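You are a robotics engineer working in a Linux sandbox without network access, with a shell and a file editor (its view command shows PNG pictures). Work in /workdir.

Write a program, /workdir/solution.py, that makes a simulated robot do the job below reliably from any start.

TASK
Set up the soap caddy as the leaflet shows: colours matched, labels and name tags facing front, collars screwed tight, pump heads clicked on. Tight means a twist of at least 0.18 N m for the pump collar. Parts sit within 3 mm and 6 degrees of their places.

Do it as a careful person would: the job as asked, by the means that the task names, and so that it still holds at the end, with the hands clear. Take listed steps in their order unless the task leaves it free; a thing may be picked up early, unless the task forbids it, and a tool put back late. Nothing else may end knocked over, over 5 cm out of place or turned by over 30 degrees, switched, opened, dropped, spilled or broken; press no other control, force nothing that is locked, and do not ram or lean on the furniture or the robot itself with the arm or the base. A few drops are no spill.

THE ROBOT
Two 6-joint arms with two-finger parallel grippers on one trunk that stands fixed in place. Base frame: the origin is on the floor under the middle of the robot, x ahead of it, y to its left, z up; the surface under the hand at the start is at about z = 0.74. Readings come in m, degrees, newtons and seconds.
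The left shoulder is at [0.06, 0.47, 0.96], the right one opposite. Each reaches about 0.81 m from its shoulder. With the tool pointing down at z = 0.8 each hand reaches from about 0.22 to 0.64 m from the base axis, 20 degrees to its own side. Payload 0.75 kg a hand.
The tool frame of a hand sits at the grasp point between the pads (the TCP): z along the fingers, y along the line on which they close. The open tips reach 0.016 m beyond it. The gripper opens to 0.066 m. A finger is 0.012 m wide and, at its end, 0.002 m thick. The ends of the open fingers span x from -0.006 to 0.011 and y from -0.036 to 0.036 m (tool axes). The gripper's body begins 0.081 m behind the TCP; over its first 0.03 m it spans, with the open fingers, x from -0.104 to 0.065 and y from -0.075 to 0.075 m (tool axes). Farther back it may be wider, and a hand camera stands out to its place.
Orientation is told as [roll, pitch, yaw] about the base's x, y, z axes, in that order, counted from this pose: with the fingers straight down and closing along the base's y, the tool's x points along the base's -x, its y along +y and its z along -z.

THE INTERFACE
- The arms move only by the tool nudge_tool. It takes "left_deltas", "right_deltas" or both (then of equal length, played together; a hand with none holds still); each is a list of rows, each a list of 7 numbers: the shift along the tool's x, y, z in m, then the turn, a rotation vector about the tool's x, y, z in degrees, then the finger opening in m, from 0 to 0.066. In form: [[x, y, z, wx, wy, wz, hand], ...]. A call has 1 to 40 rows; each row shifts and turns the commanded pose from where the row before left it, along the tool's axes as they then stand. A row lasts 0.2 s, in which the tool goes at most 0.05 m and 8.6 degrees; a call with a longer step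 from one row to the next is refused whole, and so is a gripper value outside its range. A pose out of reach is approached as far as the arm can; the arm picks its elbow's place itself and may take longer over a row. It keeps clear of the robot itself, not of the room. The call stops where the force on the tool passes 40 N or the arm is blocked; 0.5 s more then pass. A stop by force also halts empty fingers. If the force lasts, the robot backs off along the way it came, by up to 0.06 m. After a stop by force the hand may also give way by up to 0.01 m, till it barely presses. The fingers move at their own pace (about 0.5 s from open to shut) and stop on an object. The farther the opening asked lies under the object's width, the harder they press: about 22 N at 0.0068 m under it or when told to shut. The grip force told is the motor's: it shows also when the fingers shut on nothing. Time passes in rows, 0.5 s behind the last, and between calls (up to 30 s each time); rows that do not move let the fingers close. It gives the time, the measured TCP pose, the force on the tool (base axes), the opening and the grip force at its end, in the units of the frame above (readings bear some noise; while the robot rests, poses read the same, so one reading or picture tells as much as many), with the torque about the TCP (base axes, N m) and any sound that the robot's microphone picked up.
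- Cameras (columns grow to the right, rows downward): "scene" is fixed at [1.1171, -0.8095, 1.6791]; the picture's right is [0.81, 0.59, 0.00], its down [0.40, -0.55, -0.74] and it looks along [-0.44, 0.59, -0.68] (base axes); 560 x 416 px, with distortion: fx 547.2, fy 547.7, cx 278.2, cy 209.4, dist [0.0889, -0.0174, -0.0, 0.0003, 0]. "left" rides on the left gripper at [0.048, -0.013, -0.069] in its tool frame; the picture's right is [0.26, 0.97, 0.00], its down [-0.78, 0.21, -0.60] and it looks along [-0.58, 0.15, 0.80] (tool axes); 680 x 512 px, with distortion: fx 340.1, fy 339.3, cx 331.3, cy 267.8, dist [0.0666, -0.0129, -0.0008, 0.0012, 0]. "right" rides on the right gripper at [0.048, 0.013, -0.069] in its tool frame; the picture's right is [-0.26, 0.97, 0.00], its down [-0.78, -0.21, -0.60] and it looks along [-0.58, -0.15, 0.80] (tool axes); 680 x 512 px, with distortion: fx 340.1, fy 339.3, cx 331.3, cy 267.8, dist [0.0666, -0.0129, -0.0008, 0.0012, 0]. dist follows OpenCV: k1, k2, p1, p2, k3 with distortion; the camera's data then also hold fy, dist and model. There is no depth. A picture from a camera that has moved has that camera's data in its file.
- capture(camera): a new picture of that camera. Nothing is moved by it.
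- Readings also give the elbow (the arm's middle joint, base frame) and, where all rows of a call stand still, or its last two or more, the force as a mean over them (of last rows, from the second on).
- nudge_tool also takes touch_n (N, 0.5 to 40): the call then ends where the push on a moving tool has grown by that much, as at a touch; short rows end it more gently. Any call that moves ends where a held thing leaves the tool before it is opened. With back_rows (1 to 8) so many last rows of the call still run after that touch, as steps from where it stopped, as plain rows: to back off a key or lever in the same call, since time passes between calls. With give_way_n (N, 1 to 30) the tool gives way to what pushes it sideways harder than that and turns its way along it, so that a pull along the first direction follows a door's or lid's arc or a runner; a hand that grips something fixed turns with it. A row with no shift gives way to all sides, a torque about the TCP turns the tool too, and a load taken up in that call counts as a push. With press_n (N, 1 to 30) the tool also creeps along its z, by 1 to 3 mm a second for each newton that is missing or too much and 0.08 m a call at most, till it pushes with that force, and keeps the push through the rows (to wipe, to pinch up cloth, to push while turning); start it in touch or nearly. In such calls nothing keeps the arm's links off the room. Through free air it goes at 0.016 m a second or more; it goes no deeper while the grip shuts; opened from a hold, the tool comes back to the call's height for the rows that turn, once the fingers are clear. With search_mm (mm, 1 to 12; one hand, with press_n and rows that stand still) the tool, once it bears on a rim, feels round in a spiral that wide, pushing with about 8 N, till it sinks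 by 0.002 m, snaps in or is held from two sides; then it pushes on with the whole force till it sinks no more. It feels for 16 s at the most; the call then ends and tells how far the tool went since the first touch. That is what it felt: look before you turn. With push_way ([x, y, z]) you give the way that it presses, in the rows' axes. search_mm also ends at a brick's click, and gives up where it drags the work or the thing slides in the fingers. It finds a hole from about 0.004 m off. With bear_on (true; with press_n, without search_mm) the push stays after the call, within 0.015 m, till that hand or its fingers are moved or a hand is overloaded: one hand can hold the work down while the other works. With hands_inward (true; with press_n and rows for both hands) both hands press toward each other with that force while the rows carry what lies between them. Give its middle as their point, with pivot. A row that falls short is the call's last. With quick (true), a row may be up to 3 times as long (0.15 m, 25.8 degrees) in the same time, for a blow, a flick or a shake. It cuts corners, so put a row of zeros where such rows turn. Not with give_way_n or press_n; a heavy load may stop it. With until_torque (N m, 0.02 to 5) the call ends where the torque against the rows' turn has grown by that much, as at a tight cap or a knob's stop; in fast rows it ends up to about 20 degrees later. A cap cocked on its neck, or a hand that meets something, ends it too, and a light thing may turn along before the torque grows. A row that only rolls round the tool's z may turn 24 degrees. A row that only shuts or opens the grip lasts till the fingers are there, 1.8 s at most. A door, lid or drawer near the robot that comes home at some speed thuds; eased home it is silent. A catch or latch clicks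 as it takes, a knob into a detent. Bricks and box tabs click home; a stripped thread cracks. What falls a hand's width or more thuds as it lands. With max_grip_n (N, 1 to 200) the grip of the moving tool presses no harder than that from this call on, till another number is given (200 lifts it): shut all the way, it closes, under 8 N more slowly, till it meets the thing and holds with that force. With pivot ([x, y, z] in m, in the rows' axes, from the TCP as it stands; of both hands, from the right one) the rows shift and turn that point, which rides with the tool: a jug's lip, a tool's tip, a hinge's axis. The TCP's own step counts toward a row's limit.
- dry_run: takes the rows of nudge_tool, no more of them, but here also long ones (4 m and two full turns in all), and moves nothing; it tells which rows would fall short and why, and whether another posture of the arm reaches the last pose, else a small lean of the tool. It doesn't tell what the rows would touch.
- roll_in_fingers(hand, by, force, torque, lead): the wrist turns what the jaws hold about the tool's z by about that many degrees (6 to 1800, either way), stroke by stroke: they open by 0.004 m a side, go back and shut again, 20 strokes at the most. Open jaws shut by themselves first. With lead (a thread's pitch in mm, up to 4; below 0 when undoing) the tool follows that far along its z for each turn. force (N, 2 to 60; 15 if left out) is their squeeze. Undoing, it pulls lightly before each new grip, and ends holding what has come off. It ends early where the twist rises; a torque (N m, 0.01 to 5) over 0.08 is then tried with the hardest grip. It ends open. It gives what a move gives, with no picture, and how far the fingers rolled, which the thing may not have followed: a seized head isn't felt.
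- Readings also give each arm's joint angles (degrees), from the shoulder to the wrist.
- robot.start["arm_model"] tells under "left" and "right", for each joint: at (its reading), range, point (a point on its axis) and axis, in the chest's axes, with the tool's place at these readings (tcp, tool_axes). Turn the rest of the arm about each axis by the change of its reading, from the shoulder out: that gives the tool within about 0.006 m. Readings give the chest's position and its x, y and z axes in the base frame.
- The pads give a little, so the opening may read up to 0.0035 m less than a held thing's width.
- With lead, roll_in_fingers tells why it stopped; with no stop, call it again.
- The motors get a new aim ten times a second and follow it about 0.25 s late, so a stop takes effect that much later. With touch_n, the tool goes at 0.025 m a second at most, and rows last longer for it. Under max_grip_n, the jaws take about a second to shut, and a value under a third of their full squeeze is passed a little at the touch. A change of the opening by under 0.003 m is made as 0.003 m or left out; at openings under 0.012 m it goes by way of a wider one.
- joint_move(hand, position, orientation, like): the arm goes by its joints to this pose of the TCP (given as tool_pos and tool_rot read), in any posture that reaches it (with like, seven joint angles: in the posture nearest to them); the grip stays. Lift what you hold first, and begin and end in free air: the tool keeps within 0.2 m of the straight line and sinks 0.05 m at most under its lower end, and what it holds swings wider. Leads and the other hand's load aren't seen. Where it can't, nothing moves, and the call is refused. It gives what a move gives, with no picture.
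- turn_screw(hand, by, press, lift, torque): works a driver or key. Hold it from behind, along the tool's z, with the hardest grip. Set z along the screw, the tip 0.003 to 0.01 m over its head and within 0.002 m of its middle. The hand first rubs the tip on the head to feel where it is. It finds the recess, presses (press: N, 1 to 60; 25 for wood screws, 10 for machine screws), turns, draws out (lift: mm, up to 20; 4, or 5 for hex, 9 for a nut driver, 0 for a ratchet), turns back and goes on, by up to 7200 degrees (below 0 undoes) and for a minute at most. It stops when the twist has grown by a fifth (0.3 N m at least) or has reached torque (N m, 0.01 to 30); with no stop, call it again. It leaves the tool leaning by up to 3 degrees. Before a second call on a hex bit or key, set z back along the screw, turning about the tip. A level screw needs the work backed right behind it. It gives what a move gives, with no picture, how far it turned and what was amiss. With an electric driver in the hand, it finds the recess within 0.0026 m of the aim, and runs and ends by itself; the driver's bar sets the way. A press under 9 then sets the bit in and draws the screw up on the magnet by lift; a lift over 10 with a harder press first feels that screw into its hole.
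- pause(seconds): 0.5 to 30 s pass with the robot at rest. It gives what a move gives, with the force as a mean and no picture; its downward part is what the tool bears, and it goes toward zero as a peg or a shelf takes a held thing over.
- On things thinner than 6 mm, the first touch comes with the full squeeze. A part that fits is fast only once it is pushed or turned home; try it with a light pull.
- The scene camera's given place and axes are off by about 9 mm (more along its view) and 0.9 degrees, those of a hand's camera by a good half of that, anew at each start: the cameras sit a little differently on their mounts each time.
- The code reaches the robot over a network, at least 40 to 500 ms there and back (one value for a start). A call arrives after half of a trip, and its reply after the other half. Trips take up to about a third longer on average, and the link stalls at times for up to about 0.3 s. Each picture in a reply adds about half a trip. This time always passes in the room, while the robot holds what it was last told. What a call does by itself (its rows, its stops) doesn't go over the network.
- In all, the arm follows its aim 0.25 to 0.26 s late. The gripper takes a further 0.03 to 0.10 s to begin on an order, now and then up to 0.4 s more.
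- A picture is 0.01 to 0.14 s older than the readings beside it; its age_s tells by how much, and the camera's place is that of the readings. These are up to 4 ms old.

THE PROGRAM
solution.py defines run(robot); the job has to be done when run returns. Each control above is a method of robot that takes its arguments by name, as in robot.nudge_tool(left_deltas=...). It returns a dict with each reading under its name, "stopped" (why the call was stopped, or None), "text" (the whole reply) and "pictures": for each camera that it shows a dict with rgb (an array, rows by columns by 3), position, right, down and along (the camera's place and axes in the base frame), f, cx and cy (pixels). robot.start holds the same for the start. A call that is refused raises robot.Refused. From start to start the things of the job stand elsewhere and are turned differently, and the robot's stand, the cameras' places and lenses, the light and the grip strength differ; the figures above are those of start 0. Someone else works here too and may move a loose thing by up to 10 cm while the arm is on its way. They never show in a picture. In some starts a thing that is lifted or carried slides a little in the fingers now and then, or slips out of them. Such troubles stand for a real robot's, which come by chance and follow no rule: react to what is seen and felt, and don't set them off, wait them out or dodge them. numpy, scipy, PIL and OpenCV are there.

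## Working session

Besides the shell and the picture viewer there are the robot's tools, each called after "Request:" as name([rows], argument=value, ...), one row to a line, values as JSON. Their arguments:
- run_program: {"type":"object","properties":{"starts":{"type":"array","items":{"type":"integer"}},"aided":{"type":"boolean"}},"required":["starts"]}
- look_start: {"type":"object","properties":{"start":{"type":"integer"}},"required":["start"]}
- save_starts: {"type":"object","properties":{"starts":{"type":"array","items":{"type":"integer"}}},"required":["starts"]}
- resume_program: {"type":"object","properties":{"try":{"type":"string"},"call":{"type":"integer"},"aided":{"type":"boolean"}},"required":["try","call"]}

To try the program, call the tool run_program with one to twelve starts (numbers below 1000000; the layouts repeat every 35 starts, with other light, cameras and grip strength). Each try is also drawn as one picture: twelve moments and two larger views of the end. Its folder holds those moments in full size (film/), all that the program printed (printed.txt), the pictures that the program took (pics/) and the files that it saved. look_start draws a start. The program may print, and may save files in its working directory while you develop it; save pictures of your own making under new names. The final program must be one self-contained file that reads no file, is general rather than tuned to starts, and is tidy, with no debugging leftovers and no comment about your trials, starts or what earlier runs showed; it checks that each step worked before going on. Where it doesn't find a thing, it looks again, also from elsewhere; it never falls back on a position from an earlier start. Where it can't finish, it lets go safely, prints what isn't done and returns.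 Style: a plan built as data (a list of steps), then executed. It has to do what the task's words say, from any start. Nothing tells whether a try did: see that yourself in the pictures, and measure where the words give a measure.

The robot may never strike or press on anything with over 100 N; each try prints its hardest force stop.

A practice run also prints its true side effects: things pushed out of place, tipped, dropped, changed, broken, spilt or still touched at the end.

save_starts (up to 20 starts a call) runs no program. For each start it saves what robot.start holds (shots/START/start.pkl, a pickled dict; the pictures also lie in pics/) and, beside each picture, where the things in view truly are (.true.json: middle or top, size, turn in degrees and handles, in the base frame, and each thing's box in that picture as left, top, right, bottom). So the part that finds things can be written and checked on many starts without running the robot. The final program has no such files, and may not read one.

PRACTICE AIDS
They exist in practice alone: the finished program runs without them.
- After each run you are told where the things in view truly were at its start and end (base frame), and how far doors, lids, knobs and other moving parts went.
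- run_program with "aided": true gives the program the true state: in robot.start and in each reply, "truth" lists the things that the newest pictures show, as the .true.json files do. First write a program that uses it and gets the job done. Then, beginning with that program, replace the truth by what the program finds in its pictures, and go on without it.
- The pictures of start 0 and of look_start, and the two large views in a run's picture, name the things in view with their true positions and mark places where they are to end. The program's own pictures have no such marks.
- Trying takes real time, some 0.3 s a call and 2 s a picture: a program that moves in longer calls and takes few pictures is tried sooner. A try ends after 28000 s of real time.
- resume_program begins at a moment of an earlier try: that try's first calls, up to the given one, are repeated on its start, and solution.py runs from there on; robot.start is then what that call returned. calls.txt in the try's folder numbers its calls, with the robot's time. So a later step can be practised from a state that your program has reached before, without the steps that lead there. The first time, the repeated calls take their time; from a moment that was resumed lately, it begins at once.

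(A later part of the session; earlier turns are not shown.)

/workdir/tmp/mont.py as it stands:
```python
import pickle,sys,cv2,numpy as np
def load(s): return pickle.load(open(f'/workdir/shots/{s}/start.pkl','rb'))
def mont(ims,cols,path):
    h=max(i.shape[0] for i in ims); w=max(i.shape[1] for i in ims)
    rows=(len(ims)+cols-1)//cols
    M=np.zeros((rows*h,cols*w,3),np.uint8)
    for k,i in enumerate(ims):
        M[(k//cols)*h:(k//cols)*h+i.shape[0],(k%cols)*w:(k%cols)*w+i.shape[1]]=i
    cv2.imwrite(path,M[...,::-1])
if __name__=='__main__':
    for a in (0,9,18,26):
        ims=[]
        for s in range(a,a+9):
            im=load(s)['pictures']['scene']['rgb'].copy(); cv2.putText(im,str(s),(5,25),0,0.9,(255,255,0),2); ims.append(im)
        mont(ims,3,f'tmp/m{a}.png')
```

View /workdir/tmp/a.png

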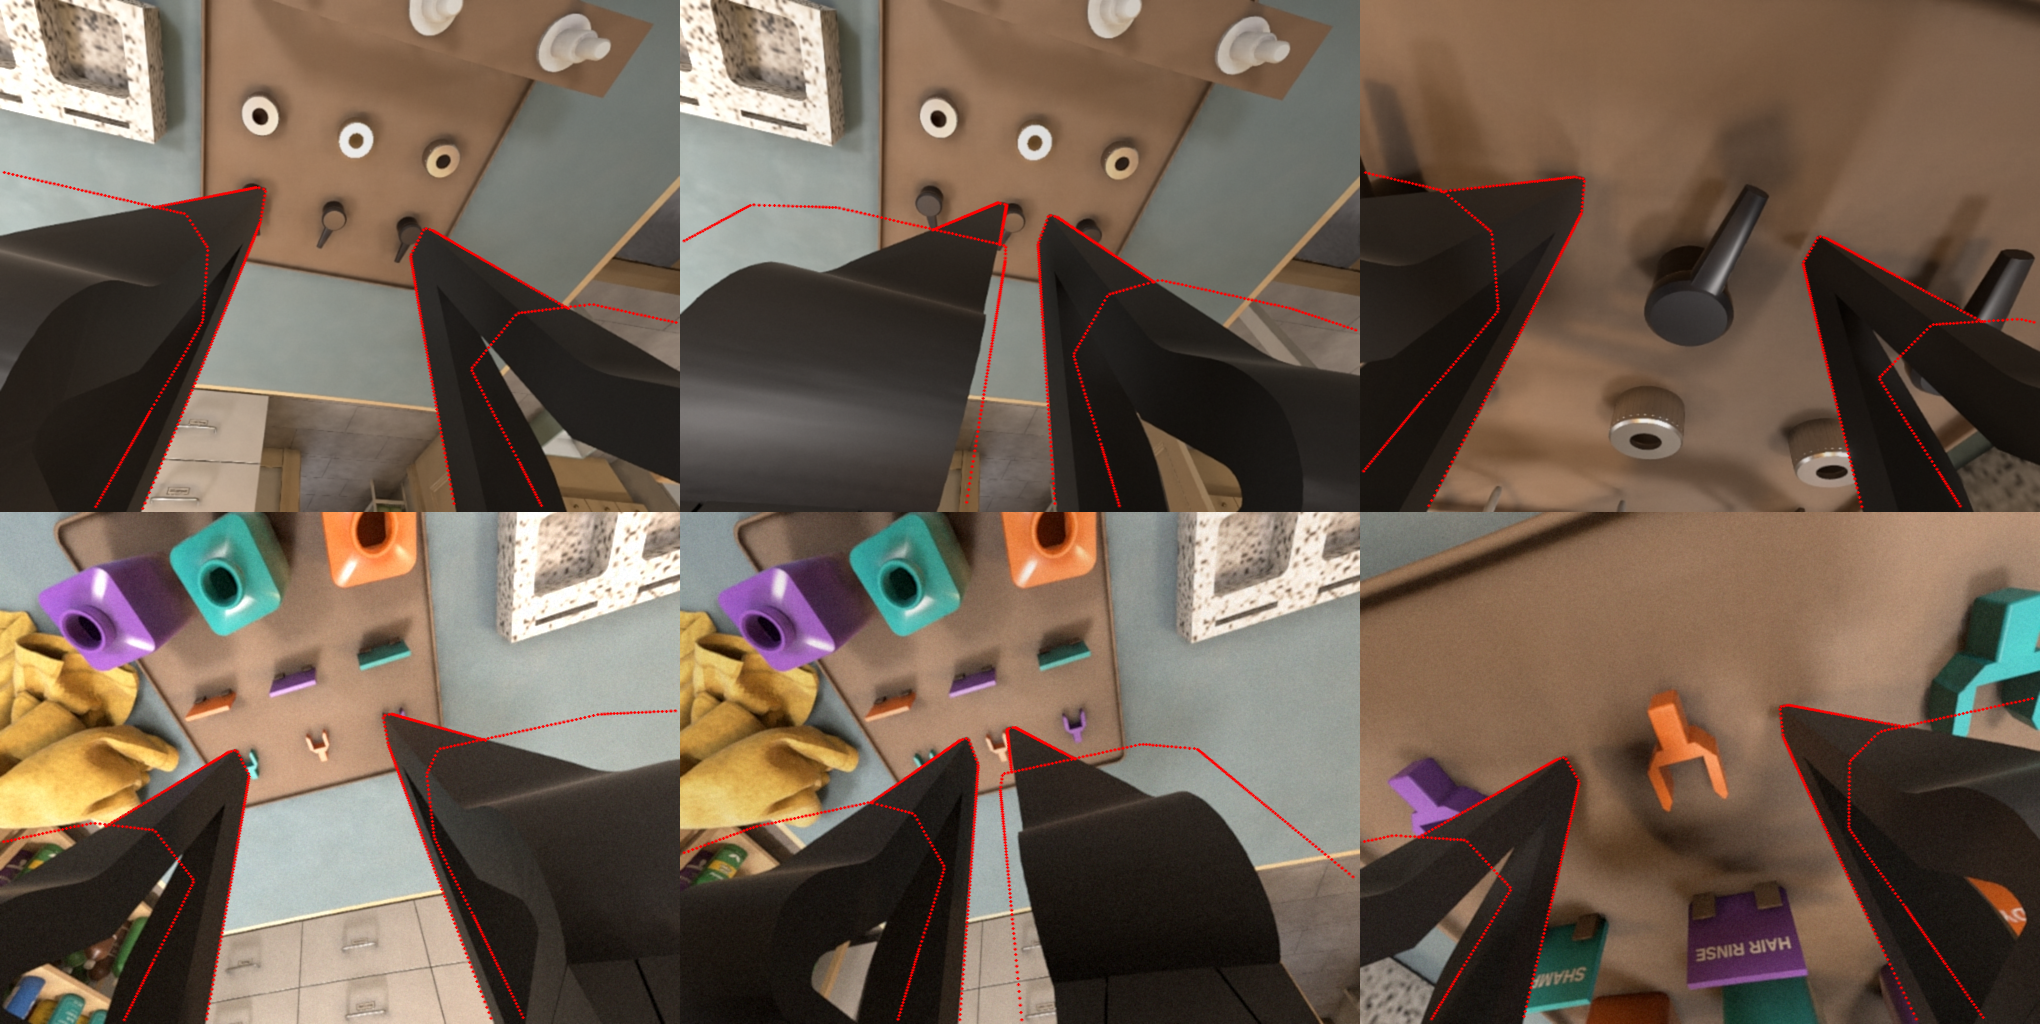

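```bash
cd /workdir && ls -la . dev tmp runs && cat dev/vis.py
```

```text
.:
total 52
drwxr-xr-x  8 agent agent  4096 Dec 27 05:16 .
drwxr-xr-x 22 root  root   4096 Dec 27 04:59 ..
drwxr-xr-x  2 agent agent  4096 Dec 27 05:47 dev
drwxr-xr-x  2 agent agent  4096 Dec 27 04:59 pics
drwxr-xr-x  7 agent agent  4096 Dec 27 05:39 runs
drwxr-xr-x 37 agent agent  4096 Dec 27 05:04 shots
-rw-r--r--  1 agent agent 19621 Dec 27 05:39 solution.py
drwxr-xr-x  3 agent agent  4096 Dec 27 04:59 start0
drwxr-xr-x  2 agent agent  4096 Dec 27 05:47 tmp

dev:
total 68
drwxr-xr-x 2 agent agent  4096 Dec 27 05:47 .
drwxr-xr-x 8 agent agent  4096 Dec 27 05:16 ..
-rw-r--r-- 1 agent agent  3496 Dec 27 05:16 base.py
-rw-r--r-- 1 agent agent  2572 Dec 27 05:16 e2.py
-rw-r--r-- 1 agent agent  1352 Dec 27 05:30 e3.py
-rw-r--r-- 1 agent agent  3116 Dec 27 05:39 e4.py
-rw-r--r-- 1 agent agent  1731 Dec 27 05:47 hand.py
-rw-r--r-- 1 agent agent  3129 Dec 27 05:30 kin.py
-rw-r--r-- 1 agent agent 17728 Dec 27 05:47 vis.py
-rw-r--r-- 1 agent agent 10550 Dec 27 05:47 vis_old.py
-rw-r--r-- 1 agent agent  2826 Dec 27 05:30 xarm.py

runs:
total 28
drwxr-xr-x 7 agent agent 4096 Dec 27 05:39 .
drwxr-xr-x 8 agent agent 4096 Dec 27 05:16 ..
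drwxr-xr-x 3 agent agent 4096 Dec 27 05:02 002_start1
drwxr-xr-x 4 agent agent 4096 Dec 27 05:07 004_start0
drwxr-xr-x 4 agent agent 4096 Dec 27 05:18 005_start7
drwxr-xr-x 4 agent agent 4096 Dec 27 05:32 006_start7
drwxr-xr-x 4 agent agent 4096 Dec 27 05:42 007_start7

tmp:
total 542920
drwxr-xr-x 2 agent agent      4096 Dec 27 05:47 .
drwxr-xr-x 8 agent agent      4096 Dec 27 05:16 ..
-rw-r--r-- 1 agent agent       199 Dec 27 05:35 F.json
-rw-r--r-- 1 agent agent      1627 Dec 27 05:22 G.json
-rw-r--r-- 1 agent agent 285206617 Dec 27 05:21 V.pkl
-rw-r--r-- 1 agent agent 251750025 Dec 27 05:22 V2.pkl
-rw-r--r-- 1 agent agent   2855128 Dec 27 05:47 a.png
-rw-r--r-- 1 agent agent   2670919 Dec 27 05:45 b.png
-rw-r--r-- 1 agent agent      2228 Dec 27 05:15 c.py
-rw-r--r-- 1 agent agent      3361 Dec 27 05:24 fing.py
-rw-r--r-- 1 agent agent      1996 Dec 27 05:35 fing2.py
-rw-r--r-- 1 agent agent      2336 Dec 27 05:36 fing3.py
-rw-r--r-- 1 agent agent      1567 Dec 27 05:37 fing4.py
-rw-r--r-- 1 agent agent    401046 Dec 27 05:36 fl.pkl
-rw-r--r-- 1 agent agent      7389 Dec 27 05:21 geo.py
-rw-r--r-- 1 agent agent      2619 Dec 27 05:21 geo2.py
-rw-r--r-- 1 agent agent       586 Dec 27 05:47 lib.py
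-rw-r--r-- 1 agent agent   3296157 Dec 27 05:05 m0.png
-rw-r--r-- 1 agent agent   3325602 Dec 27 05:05 m18.png
-rw-r--r-- 1 agent agent   3104320 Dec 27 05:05 m26.png
-rw-r--r-- 1 agent agent   3238610 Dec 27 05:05 m9.png
-rw-r--r-- 1 agent agent       682 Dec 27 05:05 mont.py
-rw-r--r-- 1 agent agent       496 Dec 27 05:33 q1.py
-rw-r--r-- 1 agent agent       461 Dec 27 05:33 q2.py
-rw-r--r-- 1 agent agent      1474 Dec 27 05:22 t1.py
-rw-r--r-- 1 agent agent       899 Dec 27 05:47 t2.py
-rw-r--r-- 1 agent agent       799 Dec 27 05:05 tr.py
-rw-r--r-- 1 agent agent       305 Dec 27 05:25 v.py
import cv2
import numpy as np
from scipy.linalg import block_diag
from scipy.spatial.transform import Rotation

# ------------------------------------------------------------------ poses

def spin(vector):
    return cv2.Rodrigues(np.asarray(vector, float))[0]


def spin_of(matrix):
    return Rotation.from_matrix(matrix).as_rotvec()


def about(axis, degrees):
    return spin(np.eye(3)["xyz".index(axis)] * np.radians(degrees))


def pose(place=(0, 0, 0), axes=np.eye(3)):
    result = np.eye(4)
    result[:3, :3], result[:3, 3] = axes, place
    return result


def upright(x, y, z, yaw=0.0):
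    return pose((x, y, z), about("z", yaw))


def inverse(frame):
    return pose(-frame[:3, :3].T @ frame[:3, 3], frame[:3, :3].T)


def carry(frame, points):
    return np.asarray(points) @ frame[:3, :3].T + frame[:3, 3]


def yaw_of(frame):
    return np.degrees(np.arctan2(frame[1, 0], frame[0, 0]))


def unit(vectors):
    vectors = np.asarray(vectors, float)
    return vectors / np.maximum(np.linalg.norm(vectors, axis=-1, keepdims=True), 1e-12)


# ------------------------------------------------------------------ shapes

def rounded(half_x, half_y, radius, z, x=0.0, y=0.0):
    """A rounded rectangle of 32 points, anticlockwise; a circle if all three sizes agree."""
    quarter = np.repeat(np.arange(4), 8)
    is_circle = radius >= max(half_x, half_y)
    angle = np.pi / 2 * (quarter + np.tile((np.arange(8) + 0.5) / 8 if is_circle else np.arange(8) / 7, 4))
    return np.c_[x + np.array([1, -1, -1, 1])[quarter] * (half_x - radius) + radius * np.cos(angle),
                 y + np.array([1, 1, -1, -1])[quarter] * (half_y - radius) + radius * np.sin(angle),
                 np.full(32, z)]


def circle(radius, z):
    return rounded(radius, radius, radius, z)


def prism(corners, low, high):
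    return [np.c_[corners, np.full(len(corners), z)] for z in (low, high)]


def box(x0, x1, y0, y1, z0, z1):
    return prism([(x1, y1), (x0, y1), (x0, y0), (x1, y0)], z0, z1)


def facing(ring):
    return unit(np.cross(ring - ring.mean(0), np.roll(ring, -1, axis=0) - ring.mean(0)).sum(0))


def turned(*profile):
    return [circle(radius, z) for radius, z in profile]


class Shape:
    """Convex solids, each a stack of rings, and flat marks such as the rims of holes.

    A mark is a ring and a sign: 1 if its inside is the brighter side, -1 if the darker, 0 if either.
    """

    def __init__(self, solids, marks=(), creases=True):
        edges, planes, self.first_plane = [], [], []
        self.solids = [np.array(rings, float) for rings in solids]
        for rings in self.solids:
            after = np.roll(rings, -1, axis=1)
            sides = unit(np.cross(after[:-1] - rings[1:], after[1:] - rings[:-1]))
            low, high = facing(rings[0]), facing(rings[-1])
            faces = np.concatenate([np.broadcast_to(-low, (1,) + rings[0].shape), sides,
                                    np.broadcast_to(high, (1,) + rings[0].shape)])
            edges.append(np.stack([rings, after, faces[:-1], faces[1:]], -2).reshape(-1, 4, 3))
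            edges.append(np.stack([rings[:-1], rings[1:], sides, np.roll(sides, 1, 1)], -2).reshape(-1, 4, 3))
            normals = np.unique(np.vstack([-low, sides.reshape(-1, 3), high]).round(6), axis=0)
            self.first_plane.append(sum(map(len, planes)))
            planes.append(np.c_[normals, (normals @ rings.reshape(-1, 3).T).max(1)])
        signs = [np.full(sum(map(len, edges)), np.nan)]
        for ring, sign in marks:
            face = np.broadcast_to(facing(ring), ring.shape)
            edges.append(np.stack([ring, np.roll(ring, -1, axis=0), face, face], -2))
            signs.append(np.full(len(ring), float(sign)))
        self.start, self.end, self.face_a, self.face_b = np.concatenate(edges).transpose(1, 0, 2)
        self.sign = np.concatenate(signs)
        self.is_mark = ~np.isnan(self.sign)
        self.is_crease = creases & ((self.face_a * self.face_b).sum(1) < 0.5)
        self.planes = np.vstack(planes)
        self.middle = (self.start.min(0) + self.start.max(0)) / 2
        self.radius = np.linalg.norm(self.start - self.middle, axis=1).max()

    def hides(self, points, eye, grow=-0.0002):
        """Which points lie in or behind the shape, seen from the eye (all in its own frame)."""
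        way = points - eye
        nearest = np.clip(way @ (self.middle - eye) / (way * way).sum(1), 0, 1)
        close = np.linalg.norm(eye + nearest[:, None] * way - self.middle, axis=1) < self.radius + 0.003
        hidden = np.zeros(len(points), bool)
        if close.any():
            gap = self.planes[:, 3] + grow - self.planes[:, :3] @ eye
            rate = way[close] @ self.planes[:, :3].T
            rate[np.abs(rate) < 1e-12] = 1e-12
            when = gap / rate
            enter = np.maximum.reduceat(np.where(rate < 0, when, 0), self.first_plane, axis=1)
            leave = np.minimum.reduceat(np.where(rate > 0, when, 1), self.first_plane, axis=1)
            hidden[close] = (enter < leave).any(1)
        return hidden

    def depth(self, points):
        """About how far points lie outside the shape; negative inside."""
        beyond = points @ self.planes[:, :3].T - self.planes[:, 3]
        return np.maximum.reduceat(beyond, self.first_plane, axis=1).min(1)


# ------------------------------------------------------------------ pictures

BRIGHT = np.array([1.0, 0.0, 0.0])


class View:
    """A picture and its camera, prepared for measuring edges."""

    def __init__(self, picture):
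        self.rgb = np.ascontiguousarray(picture["rgb"])
        self.size = np.array(self.rgb.shape[1::-1])
        self.focal = np.array([picture["f"], picture.get("fy", picture["f"])])
        self.centre = np.array([picture["cx"], picture["cy"]])
        self.dist = np.array(picture.get("dist", np.zeros(5)), float)
        u, _, v = np.linalg.svd(np.array([picture["right"], picture["down"], picture["along"]]).T)
        self.stated = pose(picture["position"], u @ v)
        log = np.log(cv2.GaussianBlur(self.rgb.astype(np.float32), (0, 0), 0.7) + 30)
        red, green, blue = log.transpose(2, 0, 1)
        self.tones = np.dstack([log.mean(2), red - green, blue - green])
        self.slopes = {}

    def project(self, points):
        """Pixels of points given in the camera's frame."""
        flat = np.clip(points[..., :2] / np.maximum(points[..., 2:], 1e-4), -1.4, 1.4)
        x, y = flat[..., 0], flat[..., 1]
        k1, k2, p1, p2, k3 = self.dist
        r2 = x * x + y * y
        gain = 1 + r2 * (k1 + r2 * (k2 + r2 * k3))
        return self.centre + self.focal * np.stack([x * gain + 2 * p1 * x * y + p2 * (r2 + 2 * x * x),
                                                    y * gain + p1 * (r2 + 2 * y * y) + 2 * p2 * x * y], -1)

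    def rays(self, pixels):
        """Directions of pixels in the camera's frame."""
        matrix = np.array([[self.focal[0], 0, self.centre[0]], [0, self.focal[1], self.centre[1]], [0, 0, 1]])
        flat = cv2.undistortPoints(np.array(pixels, float).reshape(-1, 1, 2), matrix, self.dist).reshape(-1, 2)
        return np.c_[flat, np.ones(len(flat))]

    def shows(self, pixels, border=3):
        return ((pixels > border) & (pixels < self.size - 1 - border)).all(-1)

    def slope(self, blur):
        """Gradients of the three tones along columns and rows, per pixel, at a scale."""
        if blur not in self.slopes:
            soft = cv2.GaussianBlur(self.tones, (0, 0), blur)
            self.slopes[blur] = [cv2.Sobel(soft, cv2.CV_32F, *order) * blur / 8 for order in ((1, 0), (0, 1))]
        return self.slopes[blur]


def sample(image, pixels):
    flat = pixels.reshape(-1, pixels.shape[-2], 2).astype(np.float32)
    return cv2.remap(image, flat[..., 0], flat[..., 1], cv2.INTER_LINEAR,
                     borderMode=cv2.BORDER_REPLICATE).reshape(pixels.shape[:-1] + (3,))


class Outline:
    """Points on the edges of a shape that a view shows, with each edge's normal in the picture."""

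    def __init__(self, view, shape, tone, frame, others=(), spacing=4.0):
        """tone: in what the shape stands out, or None; frame: the shape in the camera's frame;
        others: (shape, frame, margin) of what may hide it."""
        eye = inverse(frame)[:3, 3]
        sight = eye - shape.start
        front_a, front_b = (shape.face_a * sight).sum(1) > 0, (shape.face_b * sight).sum(1) > 0
        edge = np.flatnonzero((front_a != front_b) | (front_a & (shape.is_crease | shape.is_mark)))
        a, b = carry(frame, shape.start[edge]), carry(frame, shape.end[edge])
        length = np.linalg.norm(view.project(b) - view.project(a), axis=1)
        marks = np.floor(np.cumsum(np.r_[0.5, length / spacing])).astype(int)
        count = np.diff(marks)
        pick = np.repeat(np.arange(len(edge)), count)
        along = (np.arange(len(pick)) - marks[pick] + 0.5) / np.maximum(count[pick], 1)
        edge = edge[pick]
        points = shape.start[edge] + along[:, None] * (shape.end - shape.start)[edge]
        seen = carry(frame, points)
        keep = (seen[:, 2] > 0.015) & view.shows(view.project(seen))
        keep[keep] = ~shape.hides(points[keep], eye)
        for other, other_frame, margin in others:
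            if keep.any():
                back = inverse(other_frame)
                keep[keep] = ~other.hides(carry(back, seen[keep]), back[:3, 3], margin)
        self.edge, self.along, self.points, self.seen = edge[keep], along[keep], points[keep], seen[keep]
        self.view, edge = view, self.edge
        is_mark, is_rim = shape.is_mark[edge], (front_a != front_b)[edge]
        heading = unit(shape.end - shape.start)[edge]
        outward = np.where(is_mark[:, None], np.cross(heading, shape.face_a[edge]), (shape.face_a + shape.face_b)[edge])
        self.pixels = view.project(self.seen)
        flow = np.stack([view.project(self.seen + 1e-5 * axis) - self.pixels for axis in np.eye(3)], -1) / 1e-5
        normals = unit(np.einsum("nij,nj->ni", flow, heading @ frame[:3, :3].T))[:, ::-1] * [1, -1]
        pull = np.einsum("ni,nij->nj", normals, flow)
        side = np.where((pull * (outward @ frame[:3, :3].T)).sum(1) < 0, -1, 1)[:, None]
        self.normals, self.pull = normals * side, pull * side
        self.tone = np.where(is_mark[:, None], np.nan_to_num(shape.sign[edge])[:, None] * BRIGHT, 0.0)
        if tone is not None:
            self.tone[is_rim] = tone
        self.is_rim = is_rim

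    def __len__(self):
        return len(self.edge)

    def strength(self, slope):
        """How well slopes of the tones (..., point, tone), taken outward, suit each edge."""
        signed = np.maximum(-(slope * self.tone).sum(-1), 0)
        return np.where(self.tone.any(1), signed, np.sqrt((slope * slope).sum(-1)))

    def peaks(self, reach):
        """The edges found across each point: their offsets in pixels and their weights (else zero)."""
        lines = self.pixels + np.arange(-reach - 1, reach + 2)[:, None, None] * self.normals
        tangent = self.normals[:, ::-1] * [1, -1]
        tones = np.mean([sample(self.view.tones, lines + k * tangent) for k in (-2, -1, 0, 1, 2)], axis=0)
        strength = self.strength((tones[2:] - tones[:-2]) / 2).T
        left, mid, right = strength[:, :-2], strength[:, 1:-1], strength[:, 2:]
        found = (mid > left) & (mid >= right) & (mid > 0.012)
        shift = 0.5 * (left - right) / np.where(found, left - 2 * mid + right, -1)
        return (np.arange(1 - reach, reach) + np.where(found, shift, 0),
                np.where(found, mid * mid / (mid * mid + 0.04 ** 2), 0))

    def match(self, tolerance=1.5):
        """The share of the outline that the picture bears out."""
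        if not len(self):
            return 0.0
        offsets, weights = self.peaks(4)
        return float((np.minimum(2 * weights, 1) * (np.abs(offsets) < tolerance)).max(1).mean())

    def scores(self, pixels, blur):
        """How well the outline fits at each of several sets of pixels."""
        across, down = (sample(image, pixels) for image in self.view.slope(blur))
        strength = self.strength(across * self.normals[:, :1] + down * self.normals[:, 1:])
        return (strength / (strength + 0.06) * self.view.shows(pixels)).sum(-1)


# ------------------------------------------------------------------ fitting

def spread(shift, turn):
    """A covariance of a pose from its doubts in mm and in degrees."""
    return np.diag(np.r_[np.broadcast_to(shift, 3) / 1000, np.radians(np.broadcast_to(turn, 3))] ** 2)


def shifted(frame, step, centre=None):
    """The frame after a step (shift, turn; base axes) about a centre, or about its own origin."""
    centre = frame[:3, 3] if centre is None else centre
    turn = spin(step[3:])
    return pose(centre + step[:3] + turn @ (frame[:3, 3] - centre), turn @ frame[:3, :3])


def step_between(start, end):
    return np.r_[end[:3, 3] - start[:3, 3], spin_of(end[:3, :3] @ start[:3, :3].T)]


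class Body:
    """Something whose pose is estimated. One with a carrier moves along with that body."""

    def __init__(self, frame, doubt, shape=None, tone=None):
        self.frame, self.doubt, self.shape, self.tone, self.carrier = frame, doubt, shape, tone, None


class Shot:
    """A view, the body that bears its camera, and the camera's pose on that body."""

    def __init__(self, view, body, mount=np.eye(4), screens=()):
        self.view, self.body, self.mount, self.screens = view, body, mount, list(screens)

    @property
    def camera(self):
        return self.body.frame @ self.mount

    def outline(self, thing, things=(), frame=None, spacing=4.0):
        back = inverse(self.camera)
        others = self.screens + [(other.shape, back @ other.frame, 0.0004) for other in things if other is not thing]
        return Outline(self.view, thing.shape, thing.tone, back @ (thing.frame if frame is None else frame),
                       others, spacing)

    def may_show(self, thing):
        middle = carry(inverse(self.camera) @ thing.frame, thing.shape.middle)
        return (np.abs(middle[:2]) - [1.1, 0.85] * middle[2:] < 1.5 * thing.shape.radius).all()


def move_body(body, step, riders):
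    centre = body.frame[:3, 3].copy()
    for moved in [body] + [rider for rider in riders if rider.carrier is body]:
        moved.frame = shifted(moved.frame, step, centre)


def adjust(shots, fitted, things, widths, prior_at=None):
    """Move the cameras' bodies and the fitted things till their outlines lie on the pictures' edges.

    widths: how far off an edge may be, in pixels, round by round; prior_at: the frames that the
    doubts are centred on, where they differ from the present ones. Returns each body's new doubt.
    """
    bodies = list(dict.fromkeys([shot.body for shot in shots] + [t.carrier for t in fitted if t.carrier] + fitted))
    span = {body: slice(6 * k, 6 * k + 6) for k, body in enumerate(bodies)}
    prior = block_diag(*[np.linalg.inv(body.doubt) for body in bodies])
    moved, normal = np.zeros(len(prior)), prior
    for body, frame in (prior_at or {}).items():
        moved[span[body]] = step_between(frame, body.frame)
    for width in widths:
        rows, offsets, weights = [], [], []
        for shot in shots:
            near = [thing for thing in things if shot.may_show(thing)]
            for thing in filter(shot.may_show, fitted):
                outline = shot.outline(thing, near, spacing=4.0 if width < 3 else 7.0)
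                if len(outline) < 4:
                    continue
                pull, points = outline.pull @ shot.camera[:3, :3].T, carry(thing.frame, outline.points)
                row = np.zeros((len(outline), len(prior)))
                for body, sign in ((thing, 1), (thing.carrier, 1), (shot.body, -1)):
                    if body:
                        row[:, span[body]] += sign * np.c_[pull, np.cross(points - body.frame[:3, 3], pull)]
                for store, value in zip((rows, offsets, weights), (row, *outline.peaks(int(2.5 * width + 2)))):
                    store.append(value)
        if not rows:
            break
        rows, offsets, weights = np.vstack(rows), np.vstack(offsets), np.vstack(weights)
        step = np.zeros(len(prior))
        for _ in range(5):
            miss = offsets - (rows @ step)[:, None]
            share = weights * np.exp(-0.5 * (miss / width) ** 2)
            share /= (share.sum(1, keepdims=True) + 0.15) * 3 * width ** 2
            normal = rows.T @ (rows * share.sum(1)[:, None]) + prior
            step += np.linalg.solve(normal, rows.T @ (share * miss).sum(1) - prior @ (step + moved))
        moved += step
        for body in reversed(bodies):
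            move_body(body, step[span[body]], things)
    doubt = np.linalg.inv(normal)
    return {body: doubt[span[body], span[body]] for body in bodies}


def aim_camera(shot, marks, things, reach, rolls=(0,)):
    """Turn a camera's body by up to some degrees, to where the marks' outlines fit best."""
    outlines = [shot.outline(mark, things, spacing=9.0) for mark in marks if shot.may_show(mark)]
    outlines = [outline for outline in outlines if len(outline)]
    if not outlines:
        return
    grid = np.linspace(-reach, reach, 2 * int(reach / 0.6) + 1)
    turns = np.radians(np.stack(np.meshgrid(grid, grid, rolls), -1).reshape(-1, 3))
    matrices = Rotation.from_rotvec(turns).as_matrix()
    score = sum(outline.scores(shot.view.project(outline.seen @ matrices), 2.0) for outline in outlines)
    score = score * (1 - 0.15 * (turns[:, :2] ** 2).sum(1) / np.radians(reach) ** 2)
    turned_camera = shot.camera @ pose(axes=matrices[score.argmax()])
    move_body(shot.body, step_between(shot.body.frame, turned_camera @ inverse(shot.mount)), things)
```

```bash
cd /workdir && cat dev/kin.py dev/hand.py dev/xarm.py tmp/lib.py; cat tmp/G.json
```

```text
# ------------------------------------------------------------------ the arms' geometry

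SIGN = {"right": 1, "left": -1}
UPPER_ARM, FOREARM, HAND = 0.30594, 0.3, 0.1997
ELBOW_BEND = np.radians(78.69)
JOINT_AXIS = (2, 1, 1, 0, 1, 0)
TOOL_DOWN = np.diag([-1.0, 1.0, -1.0])
TOOL_IN_LINK = pose((HAND, 0, 0), about("y", 90))


def shoulder_of(side):
    return np.array([0.06, -0.47 * SIGN[side], 0.96])


def chain(side, joints):
    """The frames of the six links and of the tool."""
    angles = joints + np.array([0, -ELBOW_BEND, ELBOW_BEND - np.pi / 2, 0, 0, 0])
    frame, frames = pose(shoulder_of(side)), []
    for angle, axis, length in zip(angles, JOINT_AXIS, (0, 0, UPPER_ARM, FOREARM, 0, 0)):
        frame = frame @ pose((length, 0, 0), spin(np.eye(3)[axis] * angle))
        frames.append(frame)
    return frames + [frame @ TOOL_IN_LINK]


def jacobian(frames, point):
    """How the joints shift a point that rides with the tool (rows 0-2) and turn the tool (rows 3-5)."""
    axes = np.array([frame[:3, axis] for frame, axis in zip(frames, JOINT_AXIS)])
    return np.c_[np.cross(axes, point - np.array([frame[:3, 3] for frame in frames[:6]])), axes].T


def joints_for(side, tool):
    """The joint angles for a tool pose, and the distance from shoulder to wrist that it asks for."""
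    x, y, z = tool[:3, 3] - HAND * tool[:3, 2] - shoulder_of(side)
    span = np.sqrt(x * x + y * y + z * z)
    reach = np.clip(span, 0.1, UPPER_ARM + FOREARM - 1e-6)
    waist, slope = np.arctan2(y, x), np.arctan2(z, np.hypot(x, y))
    upper = slope + np.arccos((UPPER_ARM ** 2 + reach ** 2 - FOREARM ** 2) / (2 * UPPER_ARM * reach))
    lower = slope - np.arccos((FOREARM ** 2 + reach ** 2 - UPPER_ARM ** 2) / (2 * FOREARM * reach))
    wrist = spin((0, lower, 0)) @ spin((0, 0, -waist)) @ tool[:3, :3] @ TOOL_IN_LINK[:3, :3].T
    shoulder = ELBOW_BEND - upper
    return np.array([waist, shoulder, np.pi / 2 - shoulder - lower, np.arctan2(wrist[1, 0], -wrist[2, 0]),
                     np.arccos(np.clip(wrist[0, 0], -1, 1)), np.arctan2(wrist[0, 1], wrist[0, 2])]), span


def leaning(tilt, azimuth, camera_up):
    """Tool axes with the wrist tilted away from the vertical, toward an azimuth (degrees)."""
    return about("z", azimuth - 180) @ about("y", -tilt) @ TOOL_DOWN @ about("z", 180 if camera_up else 0)


def read_tool(side, reply):
    turn = Rotation.from_euler("xyz", reply[side + "_tool_rot"], degrees=True).as_matrix()
    return pose(reply[side + "_tool_pos"], turn @ TOOL_DOWN)


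def read_joints(side, reply):
    """Joint angles from a reply, sharpened by its finer reading of the tool's pose."""
    s = SIGN[side]
    joints = np.radians(np.array(reply[side + "_joint angles"])[[0, 1, 3, 4, 5, 6]] * [s, 1, 1, s, 1, s])
    frames, tool = chain(side, joints), read_tool(side, reply)
    miss = np.r_[tool[:3, 3] - frames[6][:3, 3], spin_of(tool[:3, :3] @ frames[6][:3, :3].T)]
    weight = np.r_[[12.0] * 3, [1.0] * 3]
    rows = np.vstack([jacobian(frames, frames[6][:3, 3]) * weight[:, None], np.eye(6)])
    return joints + np.linalg.lstsq(rows, np.r_[miss * weight, np.zeros(6)], rcond=None)[0]


# ------------------------------------------------------------------ the gripper and its camera

OPEN = 0.066
TIP = 0.0158


def finger(opening, way, blade_only=False):
    """The solids of one finger in the tool's frame; way is 1 or -1."""
    def ring(z, inner, outer, low, high):
        corners = [(high, outer), (0.8 * low, outer), (low, inner), (high, inner)]
        return np.array([(x / 1000, way * (opening / 2 + y / 1000), z / 1000) for x, y in corners[::way]])
    blade = [ring(-60, 7.1, 33.6, -27.8, 24.1), ring(15.8, 0, 2.3, -1.4, 8.36)]
    bump = [ring(-66, 7.5, 30, 0, 30), ring(-42, 5.5, 27, 0, 30), ring(-33, 4.5, 24, 0, 26), ring(-25, 3.8, 21, 0, 16)]
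    return [blade] if blade_only else [blade, bump]


def fingers(opening, blade_only=False):
    return Shape(finger(opening, 1, blade_only) + finger(opening, -1, blade_only), creases=False)


def fit_mount(view, stated, opening):
    """Where a hand's camera truly sits in the tool's frame, from the open fingers that it sees."""
    hand = Body(np.eye(4), spread(1e-3, 1e-3), fingers(opening, True), -BRIGHT)
    camera = Body(stated, spread(4, 0.35))
    bumps = Shape([finger(opening, way)[1] for way in (1, -1)])
    shot = Shot(view, camera, screens=[(bumps, inverse(stated), 0.002)])
    outline = shot.outline(hand, spacing=9.0)
    grid = np.arange(-0.012, 0.0125, 0.001)
    shifts = np.stack(np.meshgrid(grid, grid, grid), -1).reshape(-1, 3)
    score = outline.scores(view.project(outline.seen - shifts[:, None]), 3.0)
    camera.frame = stated @ pose(shifts[(score * (1 - 600 * (shifts ** 2).sum(1))).argmax()])
    adjust([shot], [hand], [hand], (8, 6, 4, 3, 2, 1.5, 1), {camera: stated})
    return camera.frame, shot.outline(hand).match()

import pickle
np.set_printoptions(precision=4,suppress=True,linewidth=200)
LOG=[]; QLOG=[]
D=np.degrees; RAD=np.radians
class XArm:
    def __init__(s,robot,side):
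        s.r=robot; s.side=side; s.upd(robot.start); s.c=s.q.copy(); s.w=0.066
    def upd(s,rep):
        s.rep=rep; s.q=read_joints(s.side,rep); s.T=chain(s.side,s.q)[6]
    def cmd(s,c,w=None,n=None,cart=False,tag='',hold=0,**kw):
        if w is not None: s.w=w
        A=chain(s.side,s.c)[6]; B=chain(s.side,c)[6]
        if n is None: n=int(max(1,np.ceil(np.linalg.norm((B-A)[:3,3])/0.035),np.ceil(D(np.abs(c-s.c)).max()/6)))
        rows=[];P=A
        for k in range(1,n+1):
            if cart: N=pose(A[:3,3]+(B-A)[:3,3]*k/n,spin(spin_of(B[:3,:3]@A[:3,:3].T)*k/n)@A[:3,:3])
            else: N=chain(s.side,s.c+(c-s.c)*k/n)[6]
            d=inverse(P)@N; rows.append([*map(float,d[:3,3]),*map(float,D(spin_of(d[:3,:3]))),s.w]); P=N
        rows+=[[0,0,0,0,0,0,s.w]]*hold
        rep=s.r.nudge_tool(**{s.side+'_deltas':rows},**kw)
        s.c=np.array(c); s.upd(rep)
        extra=[l for l in rep['text'].split('\n') if not l.startswith(('left_','right_','time','chest','right joints','left joints','stops so far'))]
        if extra: print('   ',extra)
        QLOG.append((tag,s.side,s.c.copy(),s.q.copy(),{k:v for k,v in rep.items() if k not in('pictures','truth')}))
        if rep['stopped']: s.c=s.q.copy()
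        return rep
    def go(s,T,**kw):
        c,d=joints_for(s.side,T)
        if d>0.603 or D(c[1])>70 or abs(D(c[5]))>175: print('SKIP',T[:3,3],D(c),d); return
        rep=s.cmd(c,**kw); s.show(T); return rep
    def show(s,T):
        print(s.side,T[:3,3],'err',((s.T-T)[:3,3]*1000).round(1),D(spin_of(s.T[:3,:3]@T[:3,:3].T)).round(1),'F',s.rep[s.side+'_ft_force'],'dq',D(s.q-s.c).round(2),'q',D(s.q).round(),'w',s.rep[s.side+'_gripper_width'],s.rep[s.side+'_finger_force'],s.rep['time'])
    def jump(s,T):
        c,d=joints_for(s.side,T); g=SIGN[s.side]
        o=Rotation.from_matrix(T[:3,:3]@TOOL_DOWN).as_euler('xyz',degrees=True)
        rep=s.r.joint_move(hand=s.side,position=[float(v) for v in T[:3,3]],orientation=[float(v) for v in o],like=[float(v) for v in np.insert(D(c)*[g,1,1,g,1,g],2,0)])
        s.c=c; s.upd(rep); s.show(T)
    def snap(s,name,cam=None):
        rep=s.r.capture(camera=cam or s.side)
        LOG.append((name,cam or s.side,rep,{k:v for k,v in s.rep.items() if k!='pictures'}))
        return rep
def save():
    pickle.dump(LOG,open('log.pkl','wb')); pickle.dump(QLOG,open('qlog.pkl','wb'))
def kit_of(truth):
    b=np.mean([t['centre'] for t in truth if t['name']=='square pump bottle'],0); p=np.mean([t['centre'] for t in truth if t['name']=='dip tube pump'],0)
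    d=p-b; yaw=np.arctan2(d[1],d[0])-np.arctan2(0.58,-0.022); R=spin([0,0,yaw]); o=b+R@[0.04,0.29,0]; o[2]=0.74
    return pose(o,R)
import sys,pickle,json,time
sys.path.insert(0,'/workdir/tmp')
from mont import mont,load
for f in('vis','kin','hand'): exec(compile(open(f'/workdir/dev/{f}.py').read(),f'/workdir/dev/{f}.py','exec'))
np.set_printoptions(precision=3,suppress=True,linewidth=200)
D=np.degrees
def draw(view,outs,k=1,col=(255,0,0),im=None):
    if im is None: im=cv2.resize(view.rgb,None,fx=k,fy=k,interpolation=cv2.INTER_CUBIC)
    for o in outs:
        for p in o.pixels: cv2.circle(im,tuple(((p+.5)*k*8-4).astype(int)),7,col,-1,cv2.LINE_AA,3)
    return im
def mm(x): return np.r_[x[:3]*1000,D(x[3:])]
{"cx": 0.02971851462659138, "cy": 0.0015328697068231253, "cl": 0.11137750313003551, "cw": 0.044701918498185625, "ch": 0.034424996807835444, "pp": 0.07150551854873337, "px": -0.009891015004512402, "pw": 0.025142318654707257, "pr": 0.005905707212574209, "sx": 0.03471240880588117, "sl": 0.022096796127773276, "sw": 0.0020502810264042604, "bh": 0.09786817865705869, "bs": 0.10428275592709478, "br": 0.00854344865064718, "nr": 0.009858902617359238, "ni": 0.008849679604663945, "sr": 0.018342258173750063, "tx": 0.05059573810354524, "tl": 0.14805484054858786, "tw": 0.13303329042158876, "tr": 0.009390895147875134, "th": 0.009677590448287799, "ty": 0.29, "rx": -0.06173091282650738, "rw": 0.017033660064375077, "rl": 0.11216837769053936, "rz": 0.118962411469277, "rt": 0.00459170586661533, "fz": 0.11371481935135044, "f0": 0.11336510343033443, "s1": 0.0064941595805172005, "z1": 0.12989813850378346, "s2": 0.003884818784603297, "pb": 0.00807908331032661, "pz": 0.08433344766861715, "pc": 0.07074368149005018, "pt": 0.0025457040251211554, "kr": 0.015908841115346812, "kt": 0.015201223260910118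, "kh": 0.006598533243975809, "hr": 0.011862019588965624, "hc": 0.011066381790687266, "hz": 0.01822987694262854, "nl": 0.039872165058859904, "nw0": -0.004711456921026262, "nw1": 0.004779455017085998, "cb": 0.00922569661753825, "ci": 0.009336376978039277, "c0": -0.018010786438009636, "c1": -0.007505150682760657, "c2": 0.0007664909531847849, "c3": 0.0002275183957642835, "ct": 0.004461589826988845, "lx0": -0.09953249277685146, "lz0": 0.006366950617138354, "lx1": -0.24922520524063857, "lz1": 0.26610031051846833, "lw": 0.21015928488574545}
```

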